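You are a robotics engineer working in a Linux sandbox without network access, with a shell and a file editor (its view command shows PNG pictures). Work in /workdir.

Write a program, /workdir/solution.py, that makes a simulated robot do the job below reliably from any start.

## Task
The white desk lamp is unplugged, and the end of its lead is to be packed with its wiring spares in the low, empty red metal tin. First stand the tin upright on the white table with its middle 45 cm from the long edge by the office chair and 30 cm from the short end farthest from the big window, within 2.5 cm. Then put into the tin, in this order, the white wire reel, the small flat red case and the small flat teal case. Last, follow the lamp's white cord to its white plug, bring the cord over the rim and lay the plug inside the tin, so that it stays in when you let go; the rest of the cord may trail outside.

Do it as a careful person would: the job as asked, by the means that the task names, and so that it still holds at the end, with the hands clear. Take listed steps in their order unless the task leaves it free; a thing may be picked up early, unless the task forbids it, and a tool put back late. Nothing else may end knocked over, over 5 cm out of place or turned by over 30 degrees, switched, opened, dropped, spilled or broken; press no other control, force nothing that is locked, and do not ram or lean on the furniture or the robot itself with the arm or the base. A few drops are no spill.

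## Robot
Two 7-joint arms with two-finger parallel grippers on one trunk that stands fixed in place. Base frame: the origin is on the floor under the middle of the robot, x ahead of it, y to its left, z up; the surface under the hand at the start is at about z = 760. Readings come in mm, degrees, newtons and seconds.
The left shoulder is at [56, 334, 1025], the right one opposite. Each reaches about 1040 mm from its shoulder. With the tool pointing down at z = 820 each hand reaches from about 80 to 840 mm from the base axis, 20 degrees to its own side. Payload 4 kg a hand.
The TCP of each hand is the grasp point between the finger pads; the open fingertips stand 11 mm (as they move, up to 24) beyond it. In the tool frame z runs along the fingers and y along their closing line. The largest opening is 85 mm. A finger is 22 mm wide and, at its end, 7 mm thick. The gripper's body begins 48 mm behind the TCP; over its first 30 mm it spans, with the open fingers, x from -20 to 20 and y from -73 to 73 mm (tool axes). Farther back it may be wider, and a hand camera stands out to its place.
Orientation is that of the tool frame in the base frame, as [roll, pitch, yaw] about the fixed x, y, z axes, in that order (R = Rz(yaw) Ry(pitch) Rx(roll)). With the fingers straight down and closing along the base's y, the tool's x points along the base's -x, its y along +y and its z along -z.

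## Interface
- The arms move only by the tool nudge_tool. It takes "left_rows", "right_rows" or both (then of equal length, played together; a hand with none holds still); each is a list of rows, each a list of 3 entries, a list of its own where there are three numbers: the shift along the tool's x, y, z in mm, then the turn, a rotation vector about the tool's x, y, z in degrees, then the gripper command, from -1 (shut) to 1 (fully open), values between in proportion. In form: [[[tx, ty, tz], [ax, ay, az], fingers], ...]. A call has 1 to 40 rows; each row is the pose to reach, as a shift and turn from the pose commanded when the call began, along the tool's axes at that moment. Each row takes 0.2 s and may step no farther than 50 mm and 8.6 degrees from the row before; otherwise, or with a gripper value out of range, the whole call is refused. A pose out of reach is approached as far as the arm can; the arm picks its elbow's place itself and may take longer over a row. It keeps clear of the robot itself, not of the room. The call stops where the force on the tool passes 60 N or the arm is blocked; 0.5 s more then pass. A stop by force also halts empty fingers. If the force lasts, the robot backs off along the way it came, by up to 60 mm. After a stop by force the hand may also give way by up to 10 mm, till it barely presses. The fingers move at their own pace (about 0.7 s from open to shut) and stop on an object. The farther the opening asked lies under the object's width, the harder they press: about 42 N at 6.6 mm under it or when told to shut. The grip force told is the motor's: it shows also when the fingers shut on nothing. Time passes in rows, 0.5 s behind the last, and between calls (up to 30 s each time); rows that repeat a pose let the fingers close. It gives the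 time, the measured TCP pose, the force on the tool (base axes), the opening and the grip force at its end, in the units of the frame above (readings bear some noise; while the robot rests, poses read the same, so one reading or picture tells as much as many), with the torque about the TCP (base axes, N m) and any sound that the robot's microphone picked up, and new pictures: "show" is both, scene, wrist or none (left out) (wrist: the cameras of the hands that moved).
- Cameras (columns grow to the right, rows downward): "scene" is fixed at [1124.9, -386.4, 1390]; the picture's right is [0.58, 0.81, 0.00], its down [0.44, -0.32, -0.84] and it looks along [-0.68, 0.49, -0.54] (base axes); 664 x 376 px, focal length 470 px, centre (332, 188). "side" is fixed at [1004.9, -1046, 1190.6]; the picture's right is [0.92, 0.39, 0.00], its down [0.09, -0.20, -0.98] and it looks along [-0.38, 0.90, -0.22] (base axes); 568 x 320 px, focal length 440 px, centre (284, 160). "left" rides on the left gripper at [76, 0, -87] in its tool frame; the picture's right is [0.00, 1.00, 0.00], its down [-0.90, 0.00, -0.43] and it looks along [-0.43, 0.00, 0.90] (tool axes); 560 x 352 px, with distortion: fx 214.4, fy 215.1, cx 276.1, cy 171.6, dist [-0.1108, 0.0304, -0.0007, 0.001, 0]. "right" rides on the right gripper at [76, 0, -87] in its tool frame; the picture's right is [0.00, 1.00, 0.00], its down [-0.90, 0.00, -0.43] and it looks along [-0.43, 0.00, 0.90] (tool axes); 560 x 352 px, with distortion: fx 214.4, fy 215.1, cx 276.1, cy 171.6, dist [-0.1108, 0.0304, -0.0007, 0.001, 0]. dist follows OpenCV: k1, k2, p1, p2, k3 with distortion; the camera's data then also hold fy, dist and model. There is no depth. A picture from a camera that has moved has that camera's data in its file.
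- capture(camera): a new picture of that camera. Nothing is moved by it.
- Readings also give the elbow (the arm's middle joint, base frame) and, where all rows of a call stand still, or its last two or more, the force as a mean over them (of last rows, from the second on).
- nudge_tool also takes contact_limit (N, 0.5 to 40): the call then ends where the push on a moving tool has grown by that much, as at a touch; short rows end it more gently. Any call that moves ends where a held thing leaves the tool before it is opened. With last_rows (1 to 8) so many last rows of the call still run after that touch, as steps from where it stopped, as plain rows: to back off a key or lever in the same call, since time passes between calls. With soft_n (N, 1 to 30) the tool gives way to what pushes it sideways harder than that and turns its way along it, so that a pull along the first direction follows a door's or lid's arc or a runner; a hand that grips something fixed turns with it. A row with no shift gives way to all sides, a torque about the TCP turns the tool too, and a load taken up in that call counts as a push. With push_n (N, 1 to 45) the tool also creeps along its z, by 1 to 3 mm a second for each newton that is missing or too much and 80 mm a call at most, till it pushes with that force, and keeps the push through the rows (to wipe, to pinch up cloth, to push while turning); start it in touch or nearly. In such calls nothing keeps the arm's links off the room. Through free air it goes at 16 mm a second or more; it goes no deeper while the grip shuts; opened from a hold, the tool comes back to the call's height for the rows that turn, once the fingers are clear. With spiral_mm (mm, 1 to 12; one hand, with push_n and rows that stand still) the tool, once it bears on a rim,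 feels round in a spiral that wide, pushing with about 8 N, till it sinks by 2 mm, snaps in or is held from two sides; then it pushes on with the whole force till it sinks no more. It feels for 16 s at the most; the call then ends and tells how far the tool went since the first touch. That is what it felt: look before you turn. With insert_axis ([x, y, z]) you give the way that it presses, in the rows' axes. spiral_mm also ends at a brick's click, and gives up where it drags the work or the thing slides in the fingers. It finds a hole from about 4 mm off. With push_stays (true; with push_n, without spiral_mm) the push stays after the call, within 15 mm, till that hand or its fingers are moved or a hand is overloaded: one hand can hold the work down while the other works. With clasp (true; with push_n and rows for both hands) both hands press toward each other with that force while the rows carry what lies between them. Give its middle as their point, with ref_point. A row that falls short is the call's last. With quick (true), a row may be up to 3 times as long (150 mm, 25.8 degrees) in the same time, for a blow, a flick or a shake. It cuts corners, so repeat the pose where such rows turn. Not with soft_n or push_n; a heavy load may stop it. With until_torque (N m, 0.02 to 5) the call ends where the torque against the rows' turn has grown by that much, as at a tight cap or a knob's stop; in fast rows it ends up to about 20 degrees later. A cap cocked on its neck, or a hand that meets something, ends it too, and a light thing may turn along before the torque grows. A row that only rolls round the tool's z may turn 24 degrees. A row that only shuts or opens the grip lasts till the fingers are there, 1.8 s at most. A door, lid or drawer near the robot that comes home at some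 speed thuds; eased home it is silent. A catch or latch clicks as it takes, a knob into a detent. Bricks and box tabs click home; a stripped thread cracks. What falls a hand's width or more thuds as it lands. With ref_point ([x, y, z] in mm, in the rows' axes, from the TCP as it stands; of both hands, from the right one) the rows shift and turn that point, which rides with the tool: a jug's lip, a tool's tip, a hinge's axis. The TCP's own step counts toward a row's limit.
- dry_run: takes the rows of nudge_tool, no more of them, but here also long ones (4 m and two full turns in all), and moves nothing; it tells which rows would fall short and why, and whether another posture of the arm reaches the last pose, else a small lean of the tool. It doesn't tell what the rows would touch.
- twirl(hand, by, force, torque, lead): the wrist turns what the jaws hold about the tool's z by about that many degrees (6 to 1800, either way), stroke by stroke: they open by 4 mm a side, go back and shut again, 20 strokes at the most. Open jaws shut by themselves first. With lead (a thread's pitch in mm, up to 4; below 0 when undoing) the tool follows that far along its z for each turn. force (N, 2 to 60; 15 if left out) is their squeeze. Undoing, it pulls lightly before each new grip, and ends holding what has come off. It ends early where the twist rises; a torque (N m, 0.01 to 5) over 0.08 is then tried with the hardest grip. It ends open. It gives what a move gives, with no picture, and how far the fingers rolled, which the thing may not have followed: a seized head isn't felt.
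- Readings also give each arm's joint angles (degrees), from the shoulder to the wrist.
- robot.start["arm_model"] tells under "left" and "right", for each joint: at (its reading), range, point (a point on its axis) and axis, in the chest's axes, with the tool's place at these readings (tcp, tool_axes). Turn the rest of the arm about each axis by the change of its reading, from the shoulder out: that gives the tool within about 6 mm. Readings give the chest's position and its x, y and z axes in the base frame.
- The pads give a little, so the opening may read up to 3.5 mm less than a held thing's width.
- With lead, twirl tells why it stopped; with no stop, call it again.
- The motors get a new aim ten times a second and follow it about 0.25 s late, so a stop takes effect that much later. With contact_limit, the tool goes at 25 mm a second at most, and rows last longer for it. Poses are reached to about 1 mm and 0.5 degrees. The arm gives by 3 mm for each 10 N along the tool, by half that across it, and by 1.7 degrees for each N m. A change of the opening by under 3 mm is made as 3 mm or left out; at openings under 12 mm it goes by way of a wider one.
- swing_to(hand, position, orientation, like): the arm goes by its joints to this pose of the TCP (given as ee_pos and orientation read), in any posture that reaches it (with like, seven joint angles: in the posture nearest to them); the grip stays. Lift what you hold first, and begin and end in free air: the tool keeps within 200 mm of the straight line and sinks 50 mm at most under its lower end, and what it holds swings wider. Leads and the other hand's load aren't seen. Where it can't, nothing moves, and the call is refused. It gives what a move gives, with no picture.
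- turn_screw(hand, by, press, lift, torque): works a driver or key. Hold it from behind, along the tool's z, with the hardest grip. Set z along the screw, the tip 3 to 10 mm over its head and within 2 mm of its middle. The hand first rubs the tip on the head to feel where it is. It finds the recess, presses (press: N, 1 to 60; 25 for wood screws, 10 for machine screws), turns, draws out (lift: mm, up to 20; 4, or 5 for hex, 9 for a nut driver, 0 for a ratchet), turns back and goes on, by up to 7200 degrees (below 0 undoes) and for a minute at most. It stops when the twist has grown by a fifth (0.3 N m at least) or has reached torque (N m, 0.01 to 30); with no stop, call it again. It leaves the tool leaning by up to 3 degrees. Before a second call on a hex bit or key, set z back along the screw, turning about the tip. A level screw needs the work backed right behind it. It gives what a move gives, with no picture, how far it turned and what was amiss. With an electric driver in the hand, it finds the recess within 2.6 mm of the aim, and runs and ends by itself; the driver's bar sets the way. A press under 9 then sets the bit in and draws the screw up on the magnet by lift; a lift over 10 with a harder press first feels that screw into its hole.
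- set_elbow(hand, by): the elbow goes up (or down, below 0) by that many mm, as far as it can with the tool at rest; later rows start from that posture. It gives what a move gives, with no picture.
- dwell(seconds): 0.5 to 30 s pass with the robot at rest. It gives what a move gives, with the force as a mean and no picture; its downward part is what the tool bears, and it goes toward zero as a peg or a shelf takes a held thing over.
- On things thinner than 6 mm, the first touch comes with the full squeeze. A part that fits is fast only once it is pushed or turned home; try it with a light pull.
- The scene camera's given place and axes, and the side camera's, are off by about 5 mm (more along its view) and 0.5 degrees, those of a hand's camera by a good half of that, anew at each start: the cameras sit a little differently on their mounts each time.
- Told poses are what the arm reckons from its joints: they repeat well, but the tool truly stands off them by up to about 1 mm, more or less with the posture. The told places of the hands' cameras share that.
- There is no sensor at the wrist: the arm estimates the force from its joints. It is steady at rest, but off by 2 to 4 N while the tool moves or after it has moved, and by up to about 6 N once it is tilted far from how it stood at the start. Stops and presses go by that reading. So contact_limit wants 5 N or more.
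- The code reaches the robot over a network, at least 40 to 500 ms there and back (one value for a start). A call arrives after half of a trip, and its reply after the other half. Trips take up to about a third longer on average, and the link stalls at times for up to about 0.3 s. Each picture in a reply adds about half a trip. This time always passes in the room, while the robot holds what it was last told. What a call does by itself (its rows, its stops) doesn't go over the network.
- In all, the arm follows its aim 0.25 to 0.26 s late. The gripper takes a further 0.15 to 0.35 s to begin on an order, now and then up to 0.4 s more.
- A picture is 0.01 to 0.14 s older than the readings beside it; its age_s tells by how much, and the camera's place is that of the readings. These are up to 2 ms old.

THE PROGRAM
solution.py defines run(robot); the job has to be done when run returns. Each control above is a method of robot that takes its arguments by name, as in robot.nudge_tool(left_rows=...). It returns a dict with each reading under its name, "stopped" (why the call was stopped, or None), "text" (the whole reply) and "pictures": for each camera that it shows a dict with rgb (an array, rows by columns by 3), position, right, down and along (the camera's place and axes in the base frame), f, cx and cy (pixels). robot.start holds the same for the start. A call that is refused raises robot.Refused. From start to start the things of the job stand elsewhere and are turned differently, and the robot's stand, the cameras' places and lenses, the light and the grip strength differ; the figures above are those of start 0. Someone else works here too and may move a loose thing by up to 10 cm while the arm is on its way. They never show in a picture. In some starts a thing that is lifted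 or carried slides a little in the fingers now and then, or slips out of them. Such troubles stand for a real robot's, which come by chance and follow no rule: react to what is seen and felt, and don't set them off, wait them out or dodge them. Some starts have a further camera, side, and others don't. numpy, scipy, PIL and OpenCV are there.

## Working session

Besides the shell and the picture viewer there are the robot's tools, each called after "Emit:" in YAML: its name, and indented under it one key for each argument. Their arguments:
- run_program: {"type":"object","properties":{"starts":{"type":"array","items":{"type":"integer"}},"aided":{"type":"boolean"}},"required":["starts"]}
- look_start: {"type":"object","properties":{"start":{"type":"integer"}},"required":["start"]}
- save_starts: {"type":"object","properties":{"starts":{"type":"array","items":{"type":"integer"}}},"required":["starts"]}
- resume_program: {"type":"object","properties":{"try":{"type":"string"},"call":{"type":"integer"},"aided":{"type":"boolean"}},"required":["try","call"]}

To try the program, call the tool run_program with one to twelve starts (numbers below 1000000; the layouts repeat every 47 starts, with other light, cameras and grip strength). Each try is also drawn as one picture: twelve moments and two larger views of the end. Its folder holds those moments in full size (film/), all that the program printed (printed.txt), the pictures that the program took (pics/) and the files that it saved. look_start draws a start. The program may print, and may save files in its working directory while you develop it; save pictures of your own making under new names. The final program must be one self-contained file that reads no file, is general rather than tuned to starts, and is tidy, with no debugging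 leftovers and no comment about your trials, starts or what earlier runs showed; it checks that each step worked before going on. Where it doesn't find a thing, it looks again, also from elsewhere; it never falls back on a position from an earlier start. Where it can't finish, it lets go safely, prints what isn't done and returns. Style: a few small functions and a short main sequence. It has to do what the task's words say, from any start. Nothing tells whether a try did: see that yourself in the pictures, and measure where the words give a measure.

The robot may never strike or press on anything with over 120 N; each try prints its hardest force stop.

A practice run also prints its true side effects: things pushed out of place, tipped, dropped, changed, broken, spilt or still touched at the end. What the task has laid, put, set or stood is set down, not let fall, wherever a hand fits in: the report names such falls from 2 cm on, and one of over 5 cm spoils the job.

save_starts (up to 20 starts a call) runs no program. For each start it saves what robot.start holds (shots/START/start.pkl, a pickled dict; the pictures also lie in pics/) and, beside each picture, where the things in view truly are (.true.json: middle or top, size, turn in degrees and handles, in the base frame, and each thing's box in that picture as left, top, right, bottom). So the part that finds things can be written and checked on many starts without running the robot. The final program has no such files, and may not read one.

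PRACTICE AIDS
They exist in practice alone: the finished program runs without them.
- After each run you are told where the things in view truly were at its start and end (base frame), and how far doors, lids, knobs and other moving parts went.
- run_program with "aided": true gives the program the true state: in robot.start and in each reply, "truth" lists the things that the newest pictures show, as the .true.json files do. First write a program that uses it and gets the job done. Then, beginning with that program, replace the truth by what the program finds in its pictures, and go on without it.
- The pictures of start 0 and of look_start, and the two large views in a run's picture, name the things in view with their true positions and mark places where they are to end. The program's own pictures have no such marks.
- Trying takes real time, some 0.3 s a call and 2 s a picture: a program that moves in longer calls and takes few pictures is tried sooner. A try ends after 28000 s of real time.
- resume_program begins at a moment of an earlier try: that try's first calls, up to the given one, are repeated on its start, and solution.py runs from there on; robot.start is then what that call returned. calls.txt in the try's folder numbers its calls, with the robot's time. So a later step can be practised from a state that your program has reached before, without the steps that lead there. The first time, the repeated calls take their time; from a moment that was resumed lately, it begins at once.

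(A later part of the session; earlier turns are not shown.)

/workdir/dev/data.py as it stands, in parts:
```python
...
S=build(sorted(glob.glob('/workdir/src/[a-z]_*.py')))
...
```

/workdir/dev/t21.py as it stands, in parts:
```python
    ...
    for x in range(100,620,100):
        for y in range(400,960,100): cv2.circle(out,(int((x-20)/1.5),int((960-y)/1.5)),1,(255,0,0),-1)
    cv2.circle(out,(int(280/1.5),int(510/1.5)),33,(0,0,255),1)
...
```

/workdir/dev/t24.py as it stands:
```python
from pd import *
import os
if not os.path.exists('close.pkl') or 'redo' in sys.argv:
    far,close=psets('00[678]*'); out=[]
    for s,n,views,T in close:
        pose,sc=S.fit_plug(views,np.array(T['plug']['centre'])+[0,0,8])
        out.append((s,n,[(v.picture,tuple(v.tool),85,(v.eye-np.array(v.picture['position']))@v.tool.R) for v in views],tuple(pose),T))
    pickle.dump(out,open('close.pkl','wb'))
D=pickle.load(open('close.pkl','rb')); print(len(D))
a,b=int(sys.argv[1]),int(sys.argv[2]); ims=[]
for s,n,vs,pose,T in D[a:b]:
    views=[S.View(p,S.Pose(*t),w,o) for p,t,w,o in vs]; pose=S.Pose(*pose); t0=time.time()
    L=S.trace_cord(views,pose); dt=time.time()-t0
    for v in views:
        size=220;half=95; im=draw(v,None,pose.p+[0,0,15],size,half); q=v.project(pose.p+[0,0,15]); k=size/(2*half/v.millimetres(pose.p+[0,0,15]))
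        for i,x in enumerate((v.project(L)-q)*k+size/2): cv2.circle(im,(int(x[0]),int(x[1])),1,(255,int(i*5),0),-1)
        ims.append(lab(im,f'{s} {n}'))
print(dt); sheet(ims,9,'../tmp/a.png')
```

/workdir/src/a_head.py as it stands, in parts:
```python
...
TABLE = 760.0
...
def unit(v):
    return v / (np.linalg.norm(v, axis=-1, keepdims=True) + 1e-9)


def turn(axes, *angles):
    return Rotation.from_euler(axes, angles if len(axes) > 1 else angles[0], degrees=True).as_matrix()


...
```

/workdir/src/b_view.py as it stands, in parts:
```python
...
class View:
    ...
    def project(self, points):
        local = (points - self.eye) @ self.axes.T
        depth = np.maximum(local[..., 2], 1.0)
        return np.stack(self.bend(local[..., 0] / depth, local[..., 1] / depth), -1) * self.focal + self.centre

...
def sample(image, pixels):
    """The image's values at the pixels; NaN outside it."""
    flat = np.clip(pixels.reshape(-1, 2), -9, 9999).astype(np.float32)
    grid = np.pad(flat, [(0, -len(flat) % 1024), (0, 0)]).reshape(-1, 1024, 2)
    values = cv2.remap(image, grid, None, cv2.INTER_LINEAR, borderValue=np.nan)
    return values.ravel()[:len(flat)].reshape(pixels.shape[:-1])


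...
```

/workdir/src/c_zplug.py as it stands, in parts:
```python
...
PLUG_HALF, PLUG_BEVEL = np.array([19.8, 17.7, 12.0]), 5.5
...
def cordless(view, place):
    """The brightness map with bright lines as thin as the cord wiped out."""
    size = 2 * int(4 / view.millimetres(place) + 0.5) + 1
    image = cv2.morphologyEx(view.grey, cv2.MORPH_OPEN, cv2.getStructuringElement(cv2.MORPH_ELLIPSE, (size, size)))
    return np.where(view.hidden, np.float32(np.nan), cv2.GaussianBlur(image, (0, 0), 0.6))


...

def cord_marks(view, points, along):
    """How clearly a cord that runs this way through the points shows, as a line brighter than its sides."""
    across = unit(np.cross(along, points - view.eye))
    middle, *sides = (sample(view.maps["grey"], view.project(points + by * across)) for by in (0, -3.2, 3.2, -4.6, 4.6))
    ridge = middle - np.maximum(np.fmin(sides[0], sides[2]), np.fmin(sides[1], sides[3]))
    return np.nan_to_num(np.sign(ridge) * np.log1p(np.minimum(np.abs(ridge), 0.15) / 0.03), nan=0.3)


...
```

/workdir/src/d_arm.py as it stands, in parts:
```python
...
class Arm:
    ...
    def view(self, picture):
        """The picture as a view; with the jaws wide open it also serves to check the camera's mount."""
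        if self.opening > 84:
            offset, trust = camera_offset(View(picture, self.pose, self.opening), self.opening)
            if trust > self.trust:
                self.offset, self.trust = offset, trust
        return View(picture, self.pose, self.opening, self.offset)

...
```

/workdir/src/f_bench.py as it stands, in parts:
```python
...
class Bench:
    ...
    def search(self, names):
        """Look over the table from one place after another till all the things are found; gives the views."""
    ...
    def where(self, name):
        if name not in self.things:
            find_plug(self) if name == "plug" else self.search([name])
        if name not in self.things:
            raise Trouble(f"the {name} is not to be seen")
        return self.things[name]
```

View /workdir/tmp/a.png

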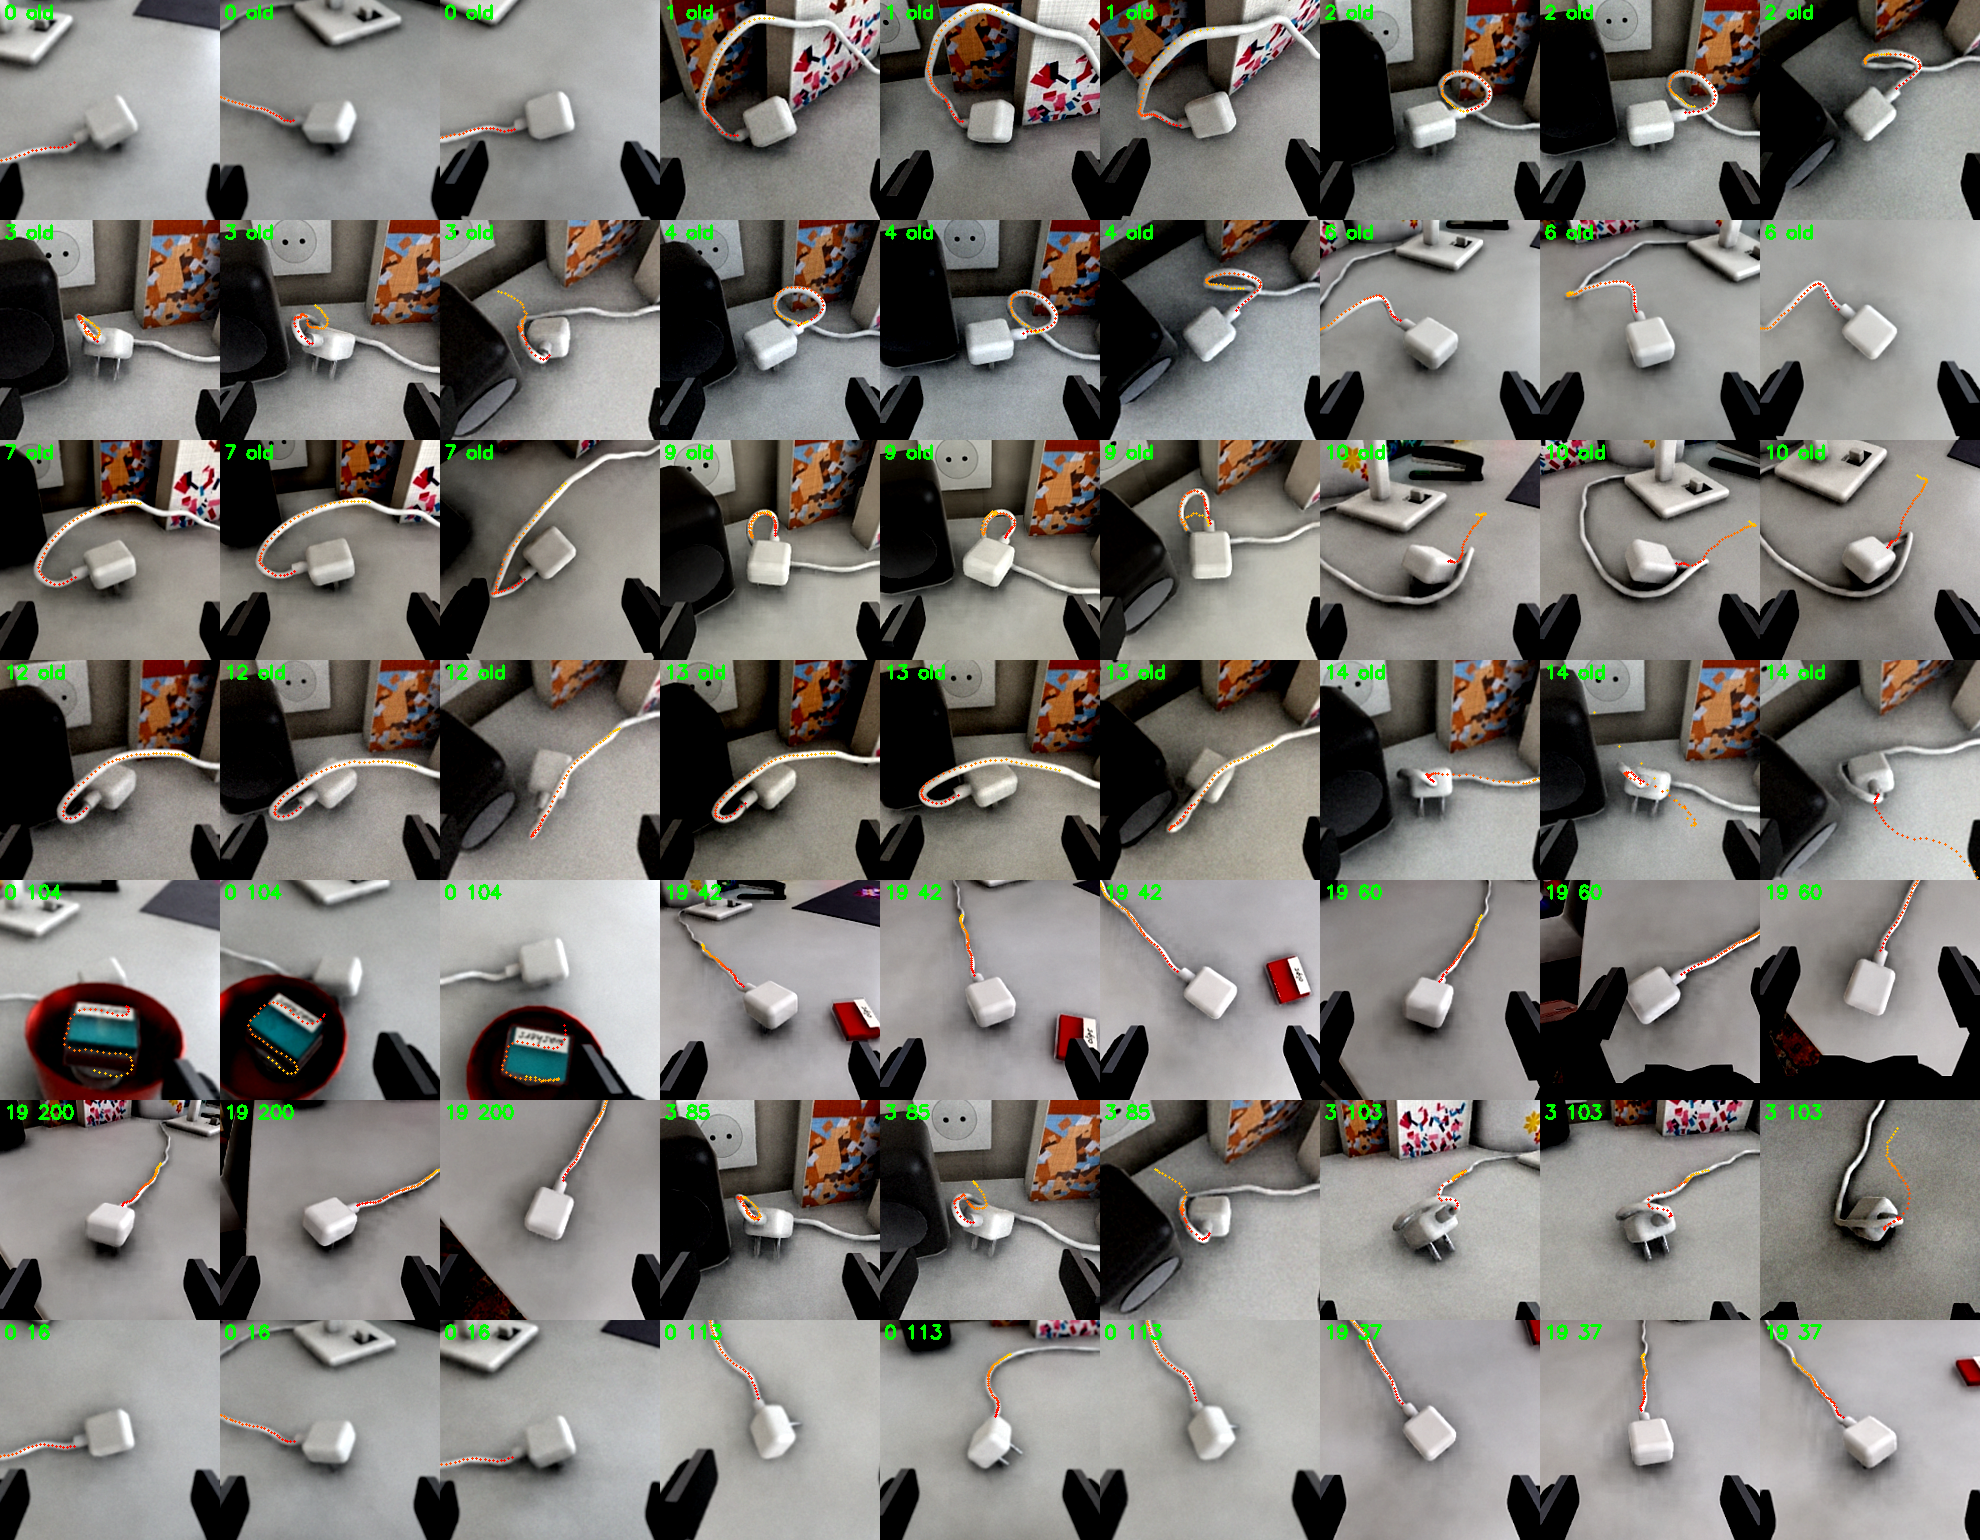

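```bash
cd /workdir/dev; python - <<'E'
p='../src/c_zplug.py'; s=open(p).read(); s=s[:s.index('def cord_marks')]
s+='''def plug_distance(plug, points):
    """Signed distance of points from the plug's body."""
    q = np.abs((points - plug.p) @ plug.R) - PLUG_HALF + PLUG_BEVEL
    return np.linalg.norm(np.maximum(q, 0), axis=-1) - PLUG_BEVEL


def cord_marks(view, plug, points, along):
    """How clearly a cord that runs this way through the points shows, as a line brighter than its sides."""
    sight = unit(points - view.eye)
    across = unit(np.cross(along, sight))
    middle, *sides = (sample(view.maps["grey"], view.project(points + by * across)) for by in (0, -3.2, 3.2, -4.6, 4.6))
    ridge = middle - np.maximum(np.fmin(sides[0], sides[2]), np.fmin(sides[1], sides[3]))
    marks = np.nan_to_num(np.sign(ridge) * np.log1p(np.minimum(np.abs(ridge), 0.12) / 0.03), nan=0.3)
    depth = ((plug.p - points) * sight).sum(1)
    overlaps = plug_distance(plug, points + depth[:, None] * sight) < 2
    return np.where(overlaps, np.where(depth < 0, 0.8, np.maximum(marks, 0.3)), marks)


def trace_cord(views, plug, length=170, step=4.0):
    """Points along the cord from the plug's sleeve on: the smooth line that shows best in all the views."""
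    random = np.random.default_rng(0)
    lines = (plug.p + plug.R @ [33, 0, 2.5] + 1.5 * random.normal(size=(600, 3)))[:, None]
    along, scores = np.tile(plug.R[:, 0], (600, 1)), np.zeros(600)
    for _ in range(int(length / step)):
        parent = np.repeat(np.arange(len(lines)), 20)
        bends = 0.5 * random.random((len(parent), 1)) * random.normal(size=(len(parent), 3))
        along = unit(along[parent] + bends)
        points = lines[parent, -1] + step * along
        marks = np.array([cord_marks(view, plug, points, along) for view in views])
        solid = (points[:, 2] < TABLE) | (plug_distance(plug, points) < 1)
        again = (np.linalg.norm(lines[parent, :-4:2] - points[:, None], axis=-1) < 6).any(1)
        scores = scores[parent] + marks.mean(0) + 0.5 * marks.min(0) - 1.5 * (bends ** 2).sum(1) - 9 * (solid | again)
        order = np.argsort(-scores)
        best = order[np.sort(np.unique(np.round(np.c_[points / 2.5, along * 1.5][order]), axis=0, return_index=True)[1])[:600]]
        lines, along, scores = np.concatenate([lines[parent[best]], points[best, None]], 1), along[best], scores[best]
    return lines[0]
'''
open(p,'w').write(s)
E
sed -i 's/for s,n,vs,pose,T in D\[a:b\]:/for s,n,vs,pose,T in [D[i] for i in eval(sys.argv[1])]:/; s/^a,b=.*; ims=\[\]/ims=[]/' t24.py; python t24.py '[2,3,7,8,11,16,17]+list(range(23,43))'
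```

```text
43
1.0322928428649902
```

View /workdir/tmp/a.png

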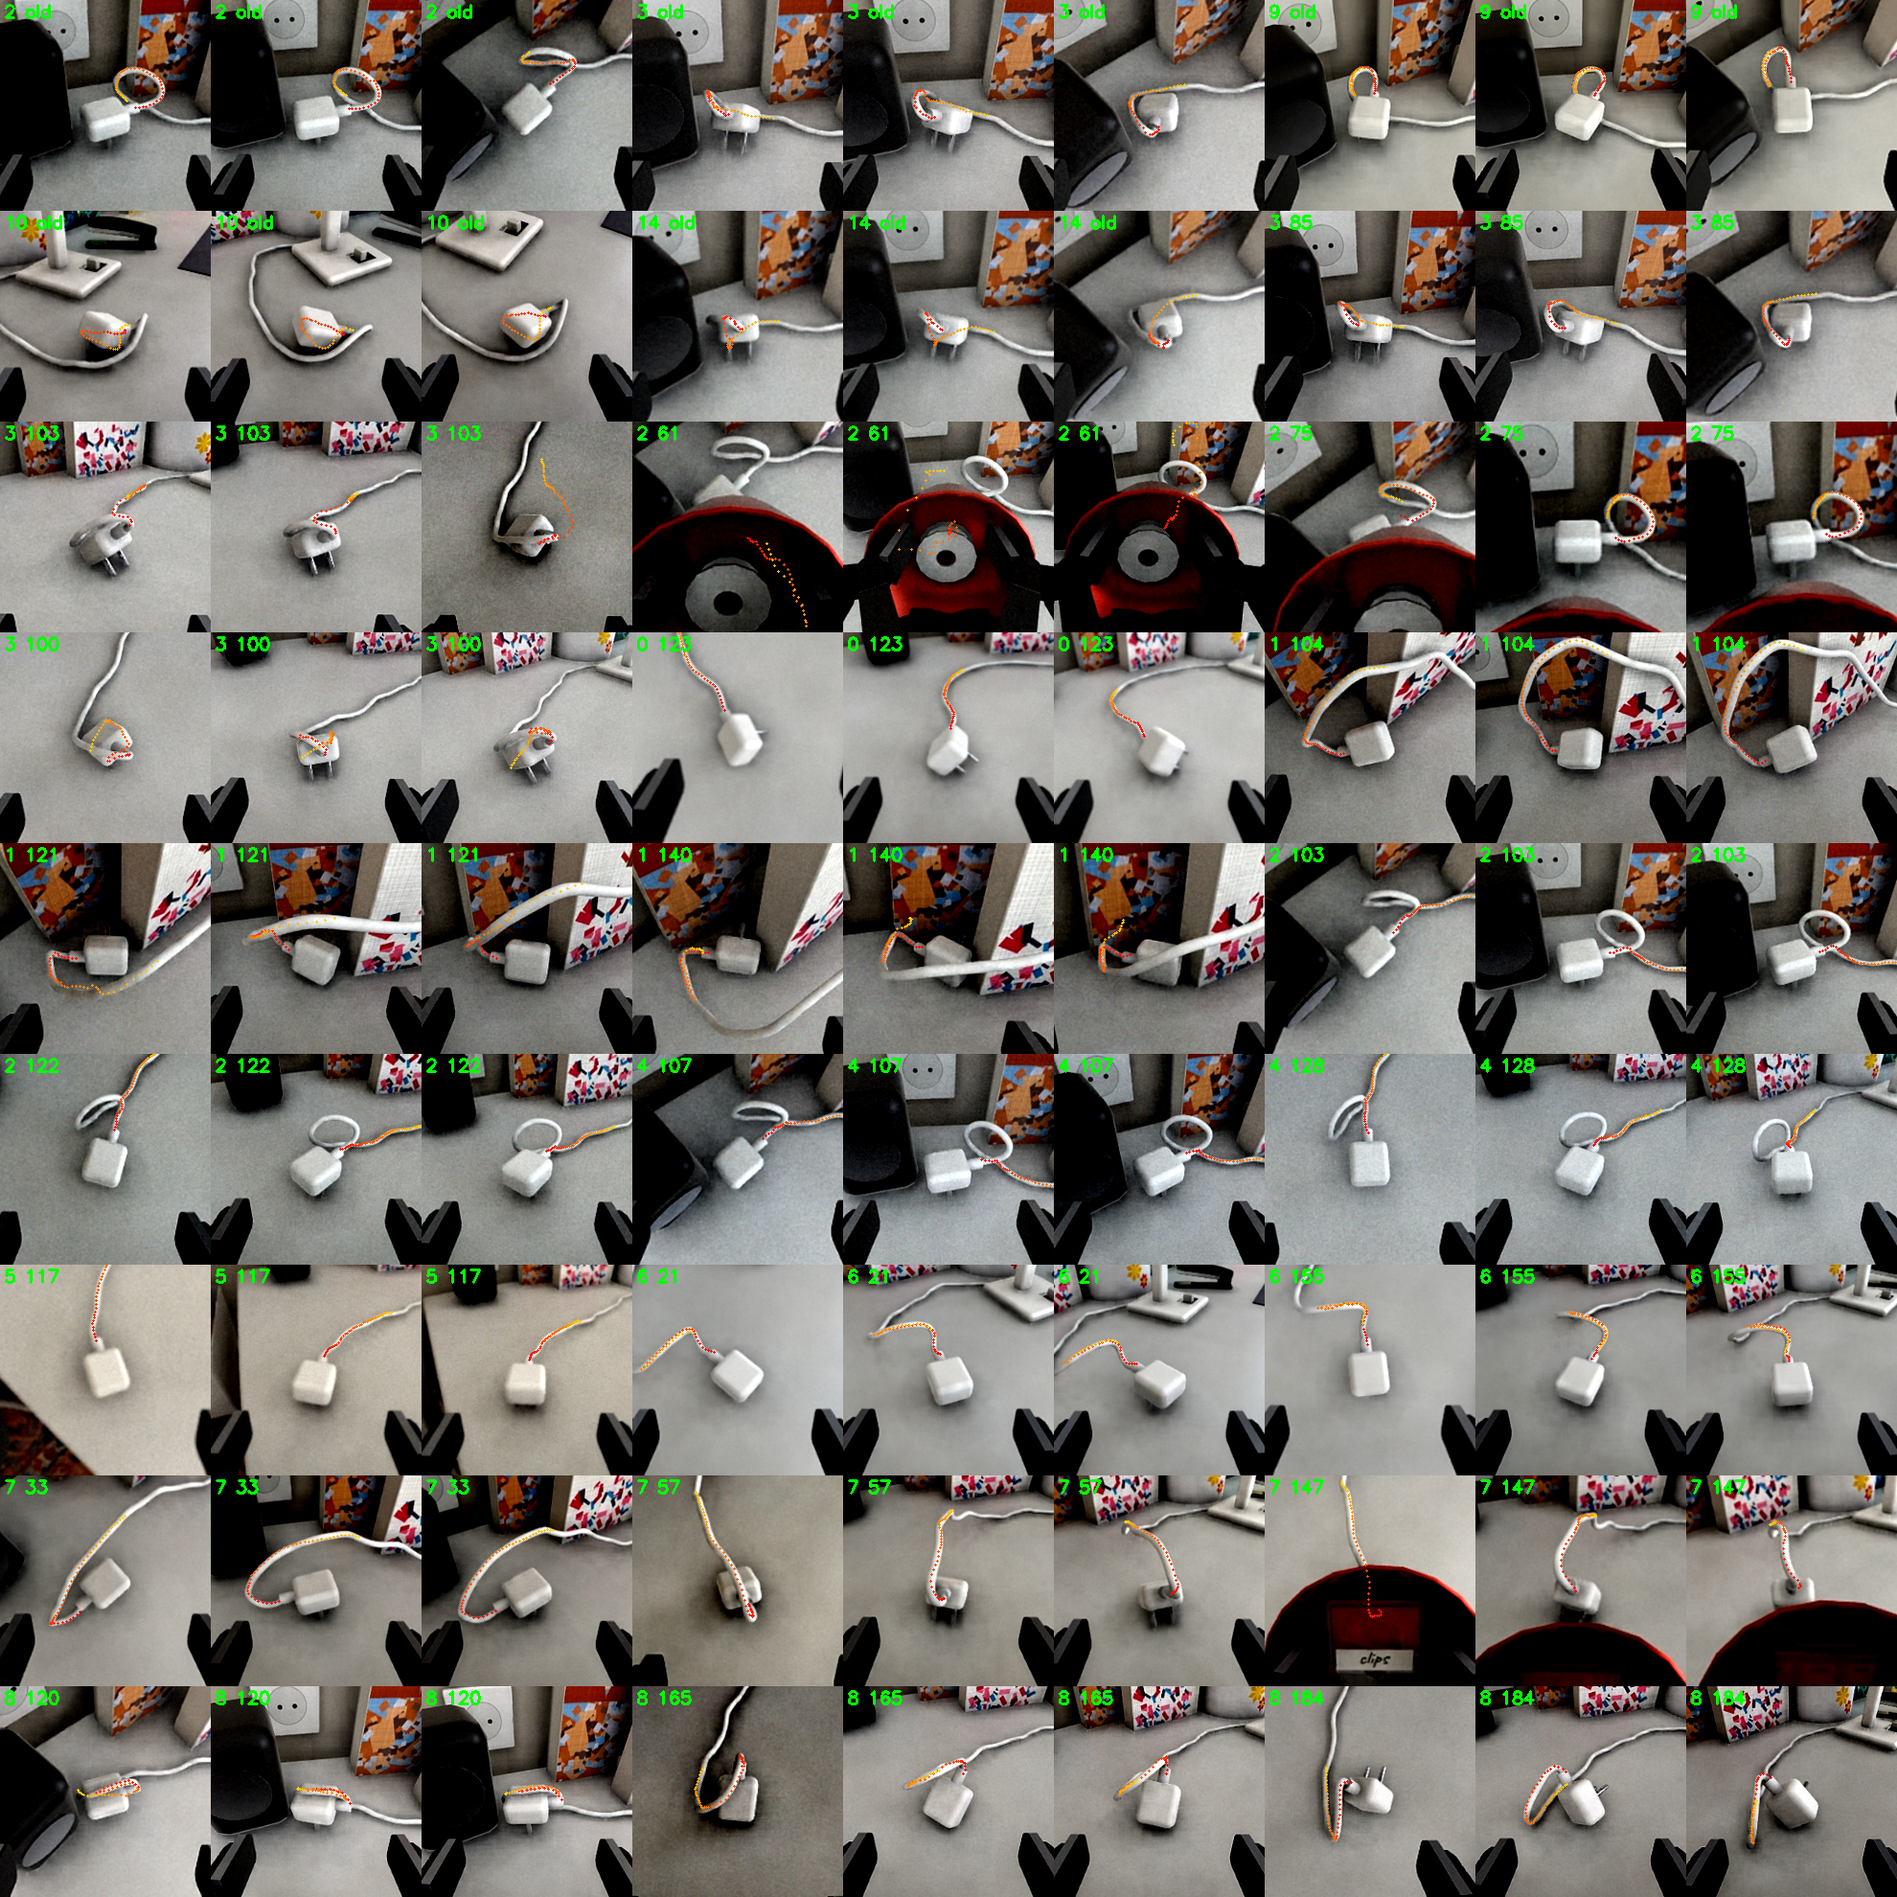

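```bash
cd /workdir/dev; cp ../src/c_zplug.py trace_old.py; python - <<'E'
p='../src/c_zplug.py'; s=open(p).read(); s=s[:s.index('def cord_marks')]
s+='''def cord_points(views, plug):
    """Points round the plug that look like its cord in all the views: a thin line, brighter than its sides."""
    random = np.random.default_rng(0)
    points = plug.p + random.uniform([-85, -85, TABLE - plug.p[2]], [85, 85, 100], (250000, 3))
    points = points[plug_distance(plug, points) > 2]
    for view in views:
        points = points[~(sample(cv2.dilate(view.grey - cordless(view, plug.p), None), view.project(points)) < 0.02)]
    best = np.zeros(len(points))
    for along in unit(np.array(list(product((-1, 0, 1), repeat=3))[:13], float)):
        marks = []
        for view in views:
            across = unit(np.cross(along, points - view.eye))
            middle, *sides = (np.mean([sample(view.maps["grey"], view.project(points + by * across + on * along)) for on in (-3, 0, 3)], 0) for by in (0, -3.2, 3.2, -4.6, 4.6))
            marks.append(middle - np.maximum(np.fmin(sides[0], sides[2]), np.fmin(sides[1], sides[3])))
        best = np.fmax(best, np.min(marks, axis=0))
    return points[best > 0.03]
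'''
open(p,'w').write(s)
E
sed -i 's/S.trace_cord/S.cord_points/; s/(255,int(i\*5),0),-1)/(255,0,0),-1)/; s/,1,(255,0,0)/,0,(255,0,0)/; s/; dt=time.time()-t0/; dt=time.time()-t0; print(len(L),end=" ")/' t24.py; python t24.py '[1,2,3,7,8,9,10,11,16,17]+[26,27,28,29,30,31,32,33,34,35,36,37,38,40,41,42,12]'
```

```text
43
6184 2414 3766 2072 837 2188 1782 2173 3424 504 282 6859 7844 9843 2190 823 2555 802 655 618 424 1222 558 1926 897 705 854 0.4316599369049072
```

View /workdir/tmp/a.png

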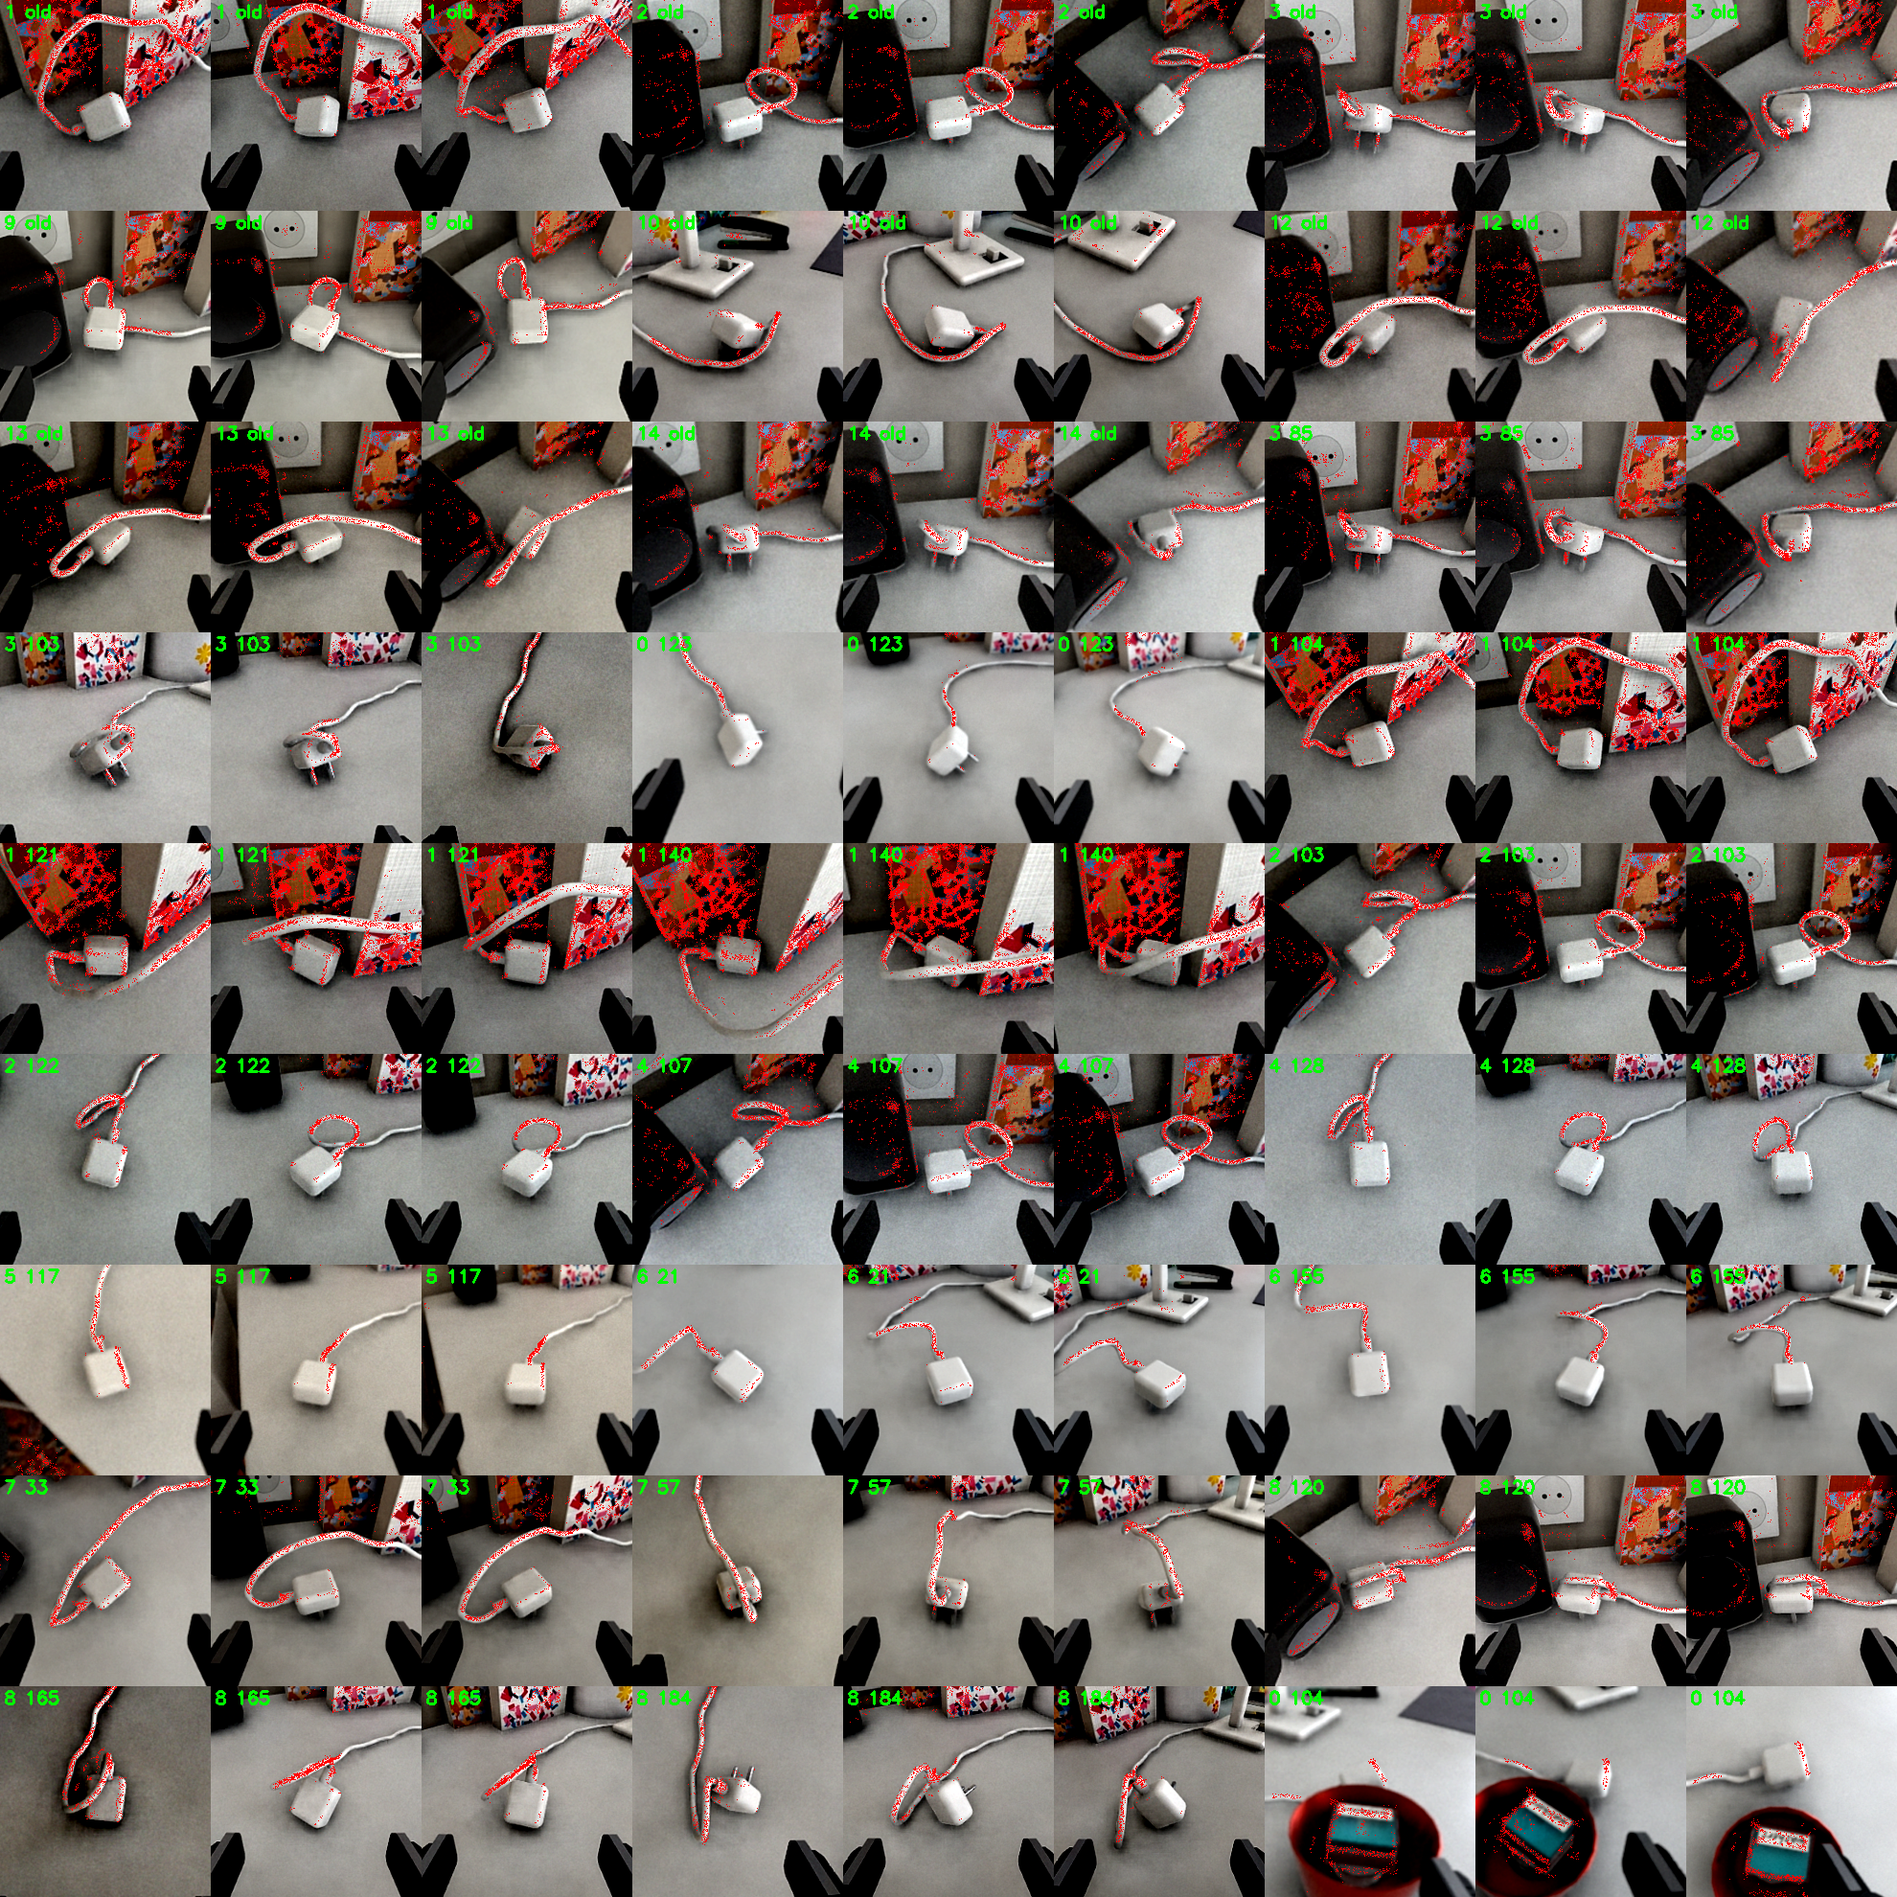

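```bash
cd /workdir/dev; cat > t25.py <<'E'
from data import *
from itertools import product
def box(P,c,h,r):
    q=np.abs(P-c)-h+r; return np.linalg.norm(np.maximum(q,0),axis=-1)+np.minimum(q.max(-1),0)-r
core=S.PLUG_HALF-5.5
g=np.array([p for p in product(np.linspace(-1,1,9),np.linspace(-1,1,5),np.linspace(-1,1,3)) if np.abs(p).max()==1])*core
B=np.r_[np.c_[g,[5.5]*len(g)],[(0,y,z,2) for y in(-9.5,9.5) for z in(-16,-22,-29)],[(x,0,2.5,4.4) for x in (22,27,31)],[(x,0,2.5,2.7) for x in (36,41)]]
def free(P,r,off,pen):
    rad=np.hypot(P[...,0],P[...,1]); z=P[...,2]
    wall=np.where(z<60,38+.115*z-rad,np.hypot(np.maximum(44.9-rad,0),z-60))
    d=np.minimum.reduce([wall,box(P,[off[2],0,45],np.array([19,25,7]),1.5),box(P,[off[1],0,31],np.array([19,25,7]),1.5),np.maximum(np.hypot(P[...,0]-off[0],P[...,1])-24,z-24)])
    return (d-r).min(-1)>-pen
for off,pen in [((14,13.3,16.2),0.3)]:
  print('rows dip, cols yaw: z_c(x)')
  for dip in (-15,0,10,20,30,40,50,65,90):
    row=[]
    for yaw in (0,15,30,45,60,75,90,105,135,180):
        best=(99,0,0,0)
        for roll in (0,):
            R=S.turn('ZYX',yaw,-dip,roll); Q=B[:,:3]@R.T
            XY=np.array(list(product(np.arange(-30,-8,1.),np.arange(-16,16.1,2))))
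            for z in np.arange(70,36,-1.):
                ok=free(Q+np.c_[XY,[z]*len(XY)][:,None],B[:,3],off,pen)
                if not ok.any(): break
                XY=XY[ok] if ok.sum()<3 else XY; k=XY[ok].mean(0) if len(ok)==len(XY) else XY.mean(0)
                best=(z,*k)
        row.append('%2d(%3d,%3d)'%best[:3])
    print('%3d'%dip,*row)
E
python t25.py
```

```text
rows dip, cols yaw: z_c(x)
-15 63(-20,  0) 65(-22, -6) 67(-20, -1) 67(-21,  2) 66(-22,  3) 64(-22,  0) 62(-21, -6) 61(-19,-10) 99(  0,  0) 99(  0,  0)
  0 59(-22,  0) 63(-22, -5) 64(-16,  0) 64(-17,  0) 64(-18,  2) 60(-23,  6) 58(-21, -4) 60(-23, -6) 64(-17,  0) 62(-21,  0)
 10 59(-22,  0) 61(-21, -3) 62(-18, -1) 62(-18,  1) 61(-21,  4) 58(-23,  6) 53(-21,  0) 61(-23, -6) 67(-14,  0) 57(-21,  0)
 20 58(-20,  0) 59(-20, -2) 62(-21, -3) 65(-21,  1) 59(-21,  7) 57(-22,  4) 52(-22,  0) 58(-23, -6) 66(-23, -3) 58(-21,  0)
 30 61(-22,  0) 65(-21, -2) 66(-22, -3) 66(-22,  0) 65(-20,  5) 55(-22,  5) 52(-23,  0) 57(-23, -6) 65(-23, -3) 58(-21,  0)
 40 68(-24,  0) 69(-25, -6) 99(  0,  0) 99(  0,  0) 68(-22,  9) 53(-22,  6) 52(-23,  2) 58(-23, -4) 68(-21, -6) 61(-19,  0)
 50 99(  0,  0) 99(  0,  0) 99(  0,  0) 99(  0,  0) 68(-18, 14) 52(-22,  6) 53(-23,  0) 60(-23, -5) 69(-19, -9) 64(-17,  0)
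 65 66(-15,  0) 66(-16,  0) 66(-17, -1) 63(-18, 16) 63(-20, 10) 56(-22,  2) 55(-23, -2) 64(-23, -8) 70(-16, -9) 68(-13,  0)
 90 54(-21,  0) 54(-22, -2) 54(-23, -5) 54(-24, -4) 56(-23, -1) 55(-23,  0) 52(-23, -3) 56(-22, -9) 62(-23,  3) 62(-20,  0)
```

```bash
cd /workdir; cat > dev/flip.py <<'E'
import sys,glob,re
for d in sorted(sum([glob.glob('/workdir/runs/'+a) for a in sys.argv[1:]],[])):
    prev=None
    for l in open(d+'/notes.txt'):
        m=re.search(r'^(\d+) (\S+) l t \S+ (\[.*?\]) (\[.*?\]) F .* (\[[-\d, ]+\]) (\d*)',l)
        if not m: continue
        j=eval(m[5]); cur=(m[1],m[2].replace('g>','')[-44:],[round(x) for x in eval(m[3])],[round(x) for x in eval(m[4])],j)
        if prev and (abs(j[4])>100)!=(abs(prev[4][4])>100): print(d[-11:],'IN ' if abs(j[4])>100 else 'out',*prev[2:],'->',*cur)
        prev=cur
E
python dev/flip.py '007*' '008*'; grep -n -i -A3 'fell short\|short of' runs/008_start2/calls.txt | head; tail -5 runs/008_start2/calls.txt | cut -c1-300
```

```text
/007_start0 IN  [750, 342, 890] [179, -37, 1] [19, 43, 34, 93, -70, 23, 59] -> 109 esh_pluinspect_plulook_at>travel>move>follow [723, 326, 833] [-179, -66, 32] [60, 82, 71, 106, -157, 11, 74]
/007_start0 out [715, 334, 829] [177, -68, 25] [61, 117, 103, 116, -141, 51, 30] -> 129 work>travel>move>follow [430, 260, 1078] [-180, -15, 0] [73, 52, 129, 105, -52, 99, 52]
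007_start19 IN  [654, 326, 822] [180, -74, 0] [39, 80, 51, 132, -3, -86, -54] -> 157 lay_plutake>travel>move>follow [730, 328, 884] [180, -4, -26] [20, 66, 69, 49, 119, -89, -130]
007_start19 out [733, 327, 848] [180, -4, -26] [20, 68, 68, 51, 118, -85, -129] -> 165 work>lay_plutravel>move>follow [781, 156, 889] [180, -34, -22] [41, 60, 64, 78, 95, -54, -119]
007_start19 IN  [744, 200, 866] [-180, -60, -44] [34, 82, 82, 99, 39, -100, -73] -> 179 work>travel>move>follow [430, 261, 1081] [180, -15, 0] [73, 51, 129, 105, 128, -99, -128]
/007_start3 IN  [723, 175, 867] [-180, -60, -47] [8, 51, 20, 101, 67, -58, -38] -> 123 stand_tin>take>travel>move>follow [791, 175, 880] [171, -14, -13] [22, 65, 52, 42, 120, -77, -155]
/008_start1 IN  [950, 363, 835] [-180, -65, 34] [14, 75, 10, 49, 81, 35, -112] -> 138 esh_pluinspect_plulook_at>travel>move>follow [935, 386, 850] [180, -73, 15] [4, 68, 4, 73, 155, 35, -168]
/008_start1 out [989, 398, 880] [180, -45, 4] [3, 74, 36, 28, 134, -39, -165] -> 155 esh_pluinspect_plulook_at>travel>move>follow [999, 287, 835] [-179, -62, 13] [28, 89, 78, 44, 97, -21, -176]
/008_start2 IN  [914, 409, 832] [180, -66, 38] [13, 71, 10, 60, 91, 36, -125] -> 102 esh_pluinspect_plulook_at>travel>move>follow [902, 419, 819] [179, -73, 28] [11, 71, 12, 73, 130, 39, -162]
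/008_start2 out [902, 419, 819] [179, -73, 28] [11, 71, 12, 73, 130, 39, -162] -> 104 fetch_plutake>travel>move>follow [912, 393, 833] [-180, -65, 45] [12, 75, 0, 48, 83, 50, -113]
/008_start2 IN  [772, 356, 892] [180, -37, 2] [-25, 49, -40, 86, 71, 28, -54] -> 119 esh_pluinspect_plulook_at>travel>move>follow [777, 312, 833] [179, -66, 32] [5, 62, -22, 93, 122, 65, -145]
/008_start2 out [834, 354, 850] [177, -16, -17] [2, 69, 34, 30, 138, -74, -147] -> 132 work>lay_plutravel>move>follow [782, 222, 872] [177, -23, 20] [41, 75, 90, 63, 99, -74, -175]
/008_start2 IN  [702, 90, 903] [180, -36, -21] [60, 75, 97, 92, 76, -76, -123] -> 144 _in_tin>check_tin>look_at>travel>raise_elbow [703, 90, 902] [180, -36, -21] [23, 39, 4, 91, 168, -16, -170]
/008_start2 out [708, 121, 872] [180, -55, -51] [-30, 63, -55, 97, 176, -1, -114] -> 150 ay_pluplug_in_tin>look_at>travel>raise_elbow [708, 120, 872] [180, -55, -51] [-4, 48, -8, 98, 82, -35, -41]
/008_start4 IN  [916, 478, 832] [180, -65, 42] [12, 73, 22, 57, 77, 29, -119] -> 106 esh_pluinspect_plulook_at>travel>move>follow [902, 498, 831] [180, -66, 22] [-1, 66, 10, 75, 153, 25, -171]
/008_start4 out [902, 498, 831] [180, -66, 22] [-1, 66, 10, 75, 153, 25, -171] -> 108 fetch_plutake>travel>move>follow [915, 477, 848] [180, -53, 42] [-11, 74, -39, 48, 100, 54, -92]
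/008_start5 IN  [754, 56, 874] [180, -55, 11] [49, 54, 23, 85, 79, 23, -122] -> 145 ay_pluplug_in_tin>look_at>travel>move>follow [776, 118, 874] [-179, -56, -50] [-24, 66, -52, 83, 176, -8, -115]
/008_start5 out [776, 118, 874] [-179, -56, -50] [-24, 66, -52, 83, 176, -8, -115] -> 146 ay_pluplug_in_tin>look_at>travel>raise_elbow [775, 119, 872] [-180, -56, -49] [-8, 55, -17, 84, 97, -27, -56]
/008_start6 IN  [714, 36, 872] [180, -56, 9] [50, 51, 18, 91, 91, 28, -133] -> 181 ay_pluplug_in_tin>look_at>travel>move>follow [738, 98, 872] [180, -55, -52] [-25, 64, -53, 89, 176, -5, -115]
/008_start6 out [738, 98, 872] [180, -55, -52] [-25, 64, -53, 89, 176, -5, -115] -> 182 ay_pluplug_in_tin>look_at>travel>raise_elbow [738, 98, 872] [180, -55, -52] [-4, 51, -13, 90, 89, -30, -49]
/008_start7 IN  [666, 106, 907] [-180, -45, -21] [-2, 38, -32, 108, -60, -18, 70] -> 52 esh_pluinspect_plulook_at>travel>move>follow [752, 275, 894] [180, -38, -5] [-15, 45, -32, 91, -114, -22, 126]
/008_start7 out [752, 275, 894] [180, -38, -5] [-15, 45, -32, 91, -114, -22, 126] -> 54 esh_pluinspect_plulook_at>travel>move>follow [771, 243, 833] [-180, -66, 26] [14, 61, -17, 94, -60, -62, 33]
/008_start7 IN  [658, 263, 837] [-180, -74, -7] [25, 64, 26, 131, 1, -85, -24] -> 149 fetch_plutake>travel>move>follow [728, 265, 866] [180, -5, -32] [22, 61, 49, 52, 135, -78, -132]
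/008_start7 out [668, 106, 908] [180, -45, -20] [4, 36, -23, 107, 124, 14, -117] -> 158 where>search>look_at>travel>move>follow [436, 50, 1072] [-180, -44, -37] [-52, 14, -100, 120, 47, 24, -42]
/008_start8 IN  [975, 422, 810] [-180, -73, 27] [25, 92, 68, 52, 60, 2, -139] -> 119 esh_pluinspect_plulook_at>travel>raise_elbow [975, 423, 811] [-180, -73, 27] [9, 79, 14, 52, 115, 30, -144]
/008_start8 out [975, 422, 899] [-180, -73, 27] [9, 70, 14, 55, 109, 27, -134] -> 122 esh_pluinspect_plulook_at>travel>move>follow [965, 449, 910] [180, -46, 7] [-18, 72, -46, 36, 59, 39, -22]
/008_start8 IN  [973, 421, 816] [179, -74, 28] [26, 92, 69, 54, 61, 2, -141] -> 130 esh_pluinspect_plulook_at>travel>raise_elbow [973, 421, 816] [179, -74, 28] [12, 79, 21, 53, 113, 27, -148]
/008_start8 out [973, 420, 850] [180, -74, 28] [12, 76, 20, 54, 111, 26, -144] -> 133 esh_pluinspect_plulook_at>travel>move>follow [964, 450, 912] [180, -46, 8] [-18, 71, -45, 35, 57, 39, -21]
/008_start8 IN  [972, 424, 811] [179, -73, 28] [26, 92, 69, 53, 51, 2, -130] -> 141 esh_pluinspect_plulook_at>travel>raise_elbow [973, 424, 811] [180, -73, 28] [5, 79, 2, 52, 122, 35, -140]
/008_start8 out [982, 425, 814] [180, -71, 30] [4, 80, 1, 46, 110, 33, -127] -> 149 lay_plufetch_plutake>feel>follow [1017, 444, 798] [-180, -71, 29] [2, 88, -2, 29, 100, 30, -110]
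/008_start8 IN  [1017, 444, 798] [-180, -71, 29] [2, 88, -2, 29, 100, 30, -110] -> 151 lay_plufetch_plutake>grip [1016, 444, 798] [180, -71, 29] [2, 88, -2, 29, 101, 30, -111]
/008_start8 out [1016, 444, 798] [180, -71, 29] [2, 88, -2, 29, 101, 30, -111] -> 152 lay_plufetch_plutake>move>follow [1017, 444, 828] [180, -71, 29] [2, 84, -3, 31, 99, 30, -108]
/008_start8 IN  [842, 259, 830] [179, -66, 28] [50, 80, 63, 81, 12, 2, -88] -> 162 esh_pluinspect_plulook_at>travel>raise_elbow [842, 259, 830] [180, -66, 28] [25, 64, 8, 79, 107, 40, -144]
/008_start8 out [857, 295, 883] [-180, -38, -3] [14, 54, 24, 67, 140, -28, -153] -> 177 esh_pluinspect_plulook_at>travel>move>follow [850, 230, 850] [180, -66, 25] [42, 68, 38, 78, 87, 20, -142]
/008_start8 IN  [753, 57, 872] [-180, -55, 10] [41, 53, 9, 85, 88, 32, -124] -> 210 ay_pluplug_in_tin>look_at>travel>move>follow [774, 119, 873] [-180, -56, -49] [-24, 65, -52, 84, 177, -7, -116]
/008_start8 out [774, 119, 873] [-180, -56, -49] [-24, 65, -52, 84, 177, -7, -116] -> 211 ay_pluplug_in_tin>look_at>travel>raise_elbow [775, 119, 873] [-180, -56, -49] [-9, 55, -19, 84, 97, -26, -55]
147 234.3 s set_elbow
148 234.5 s capture
149 238.6 s nudge_tool
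150 243.6 s set_elbow
151 243.7 s capture
```

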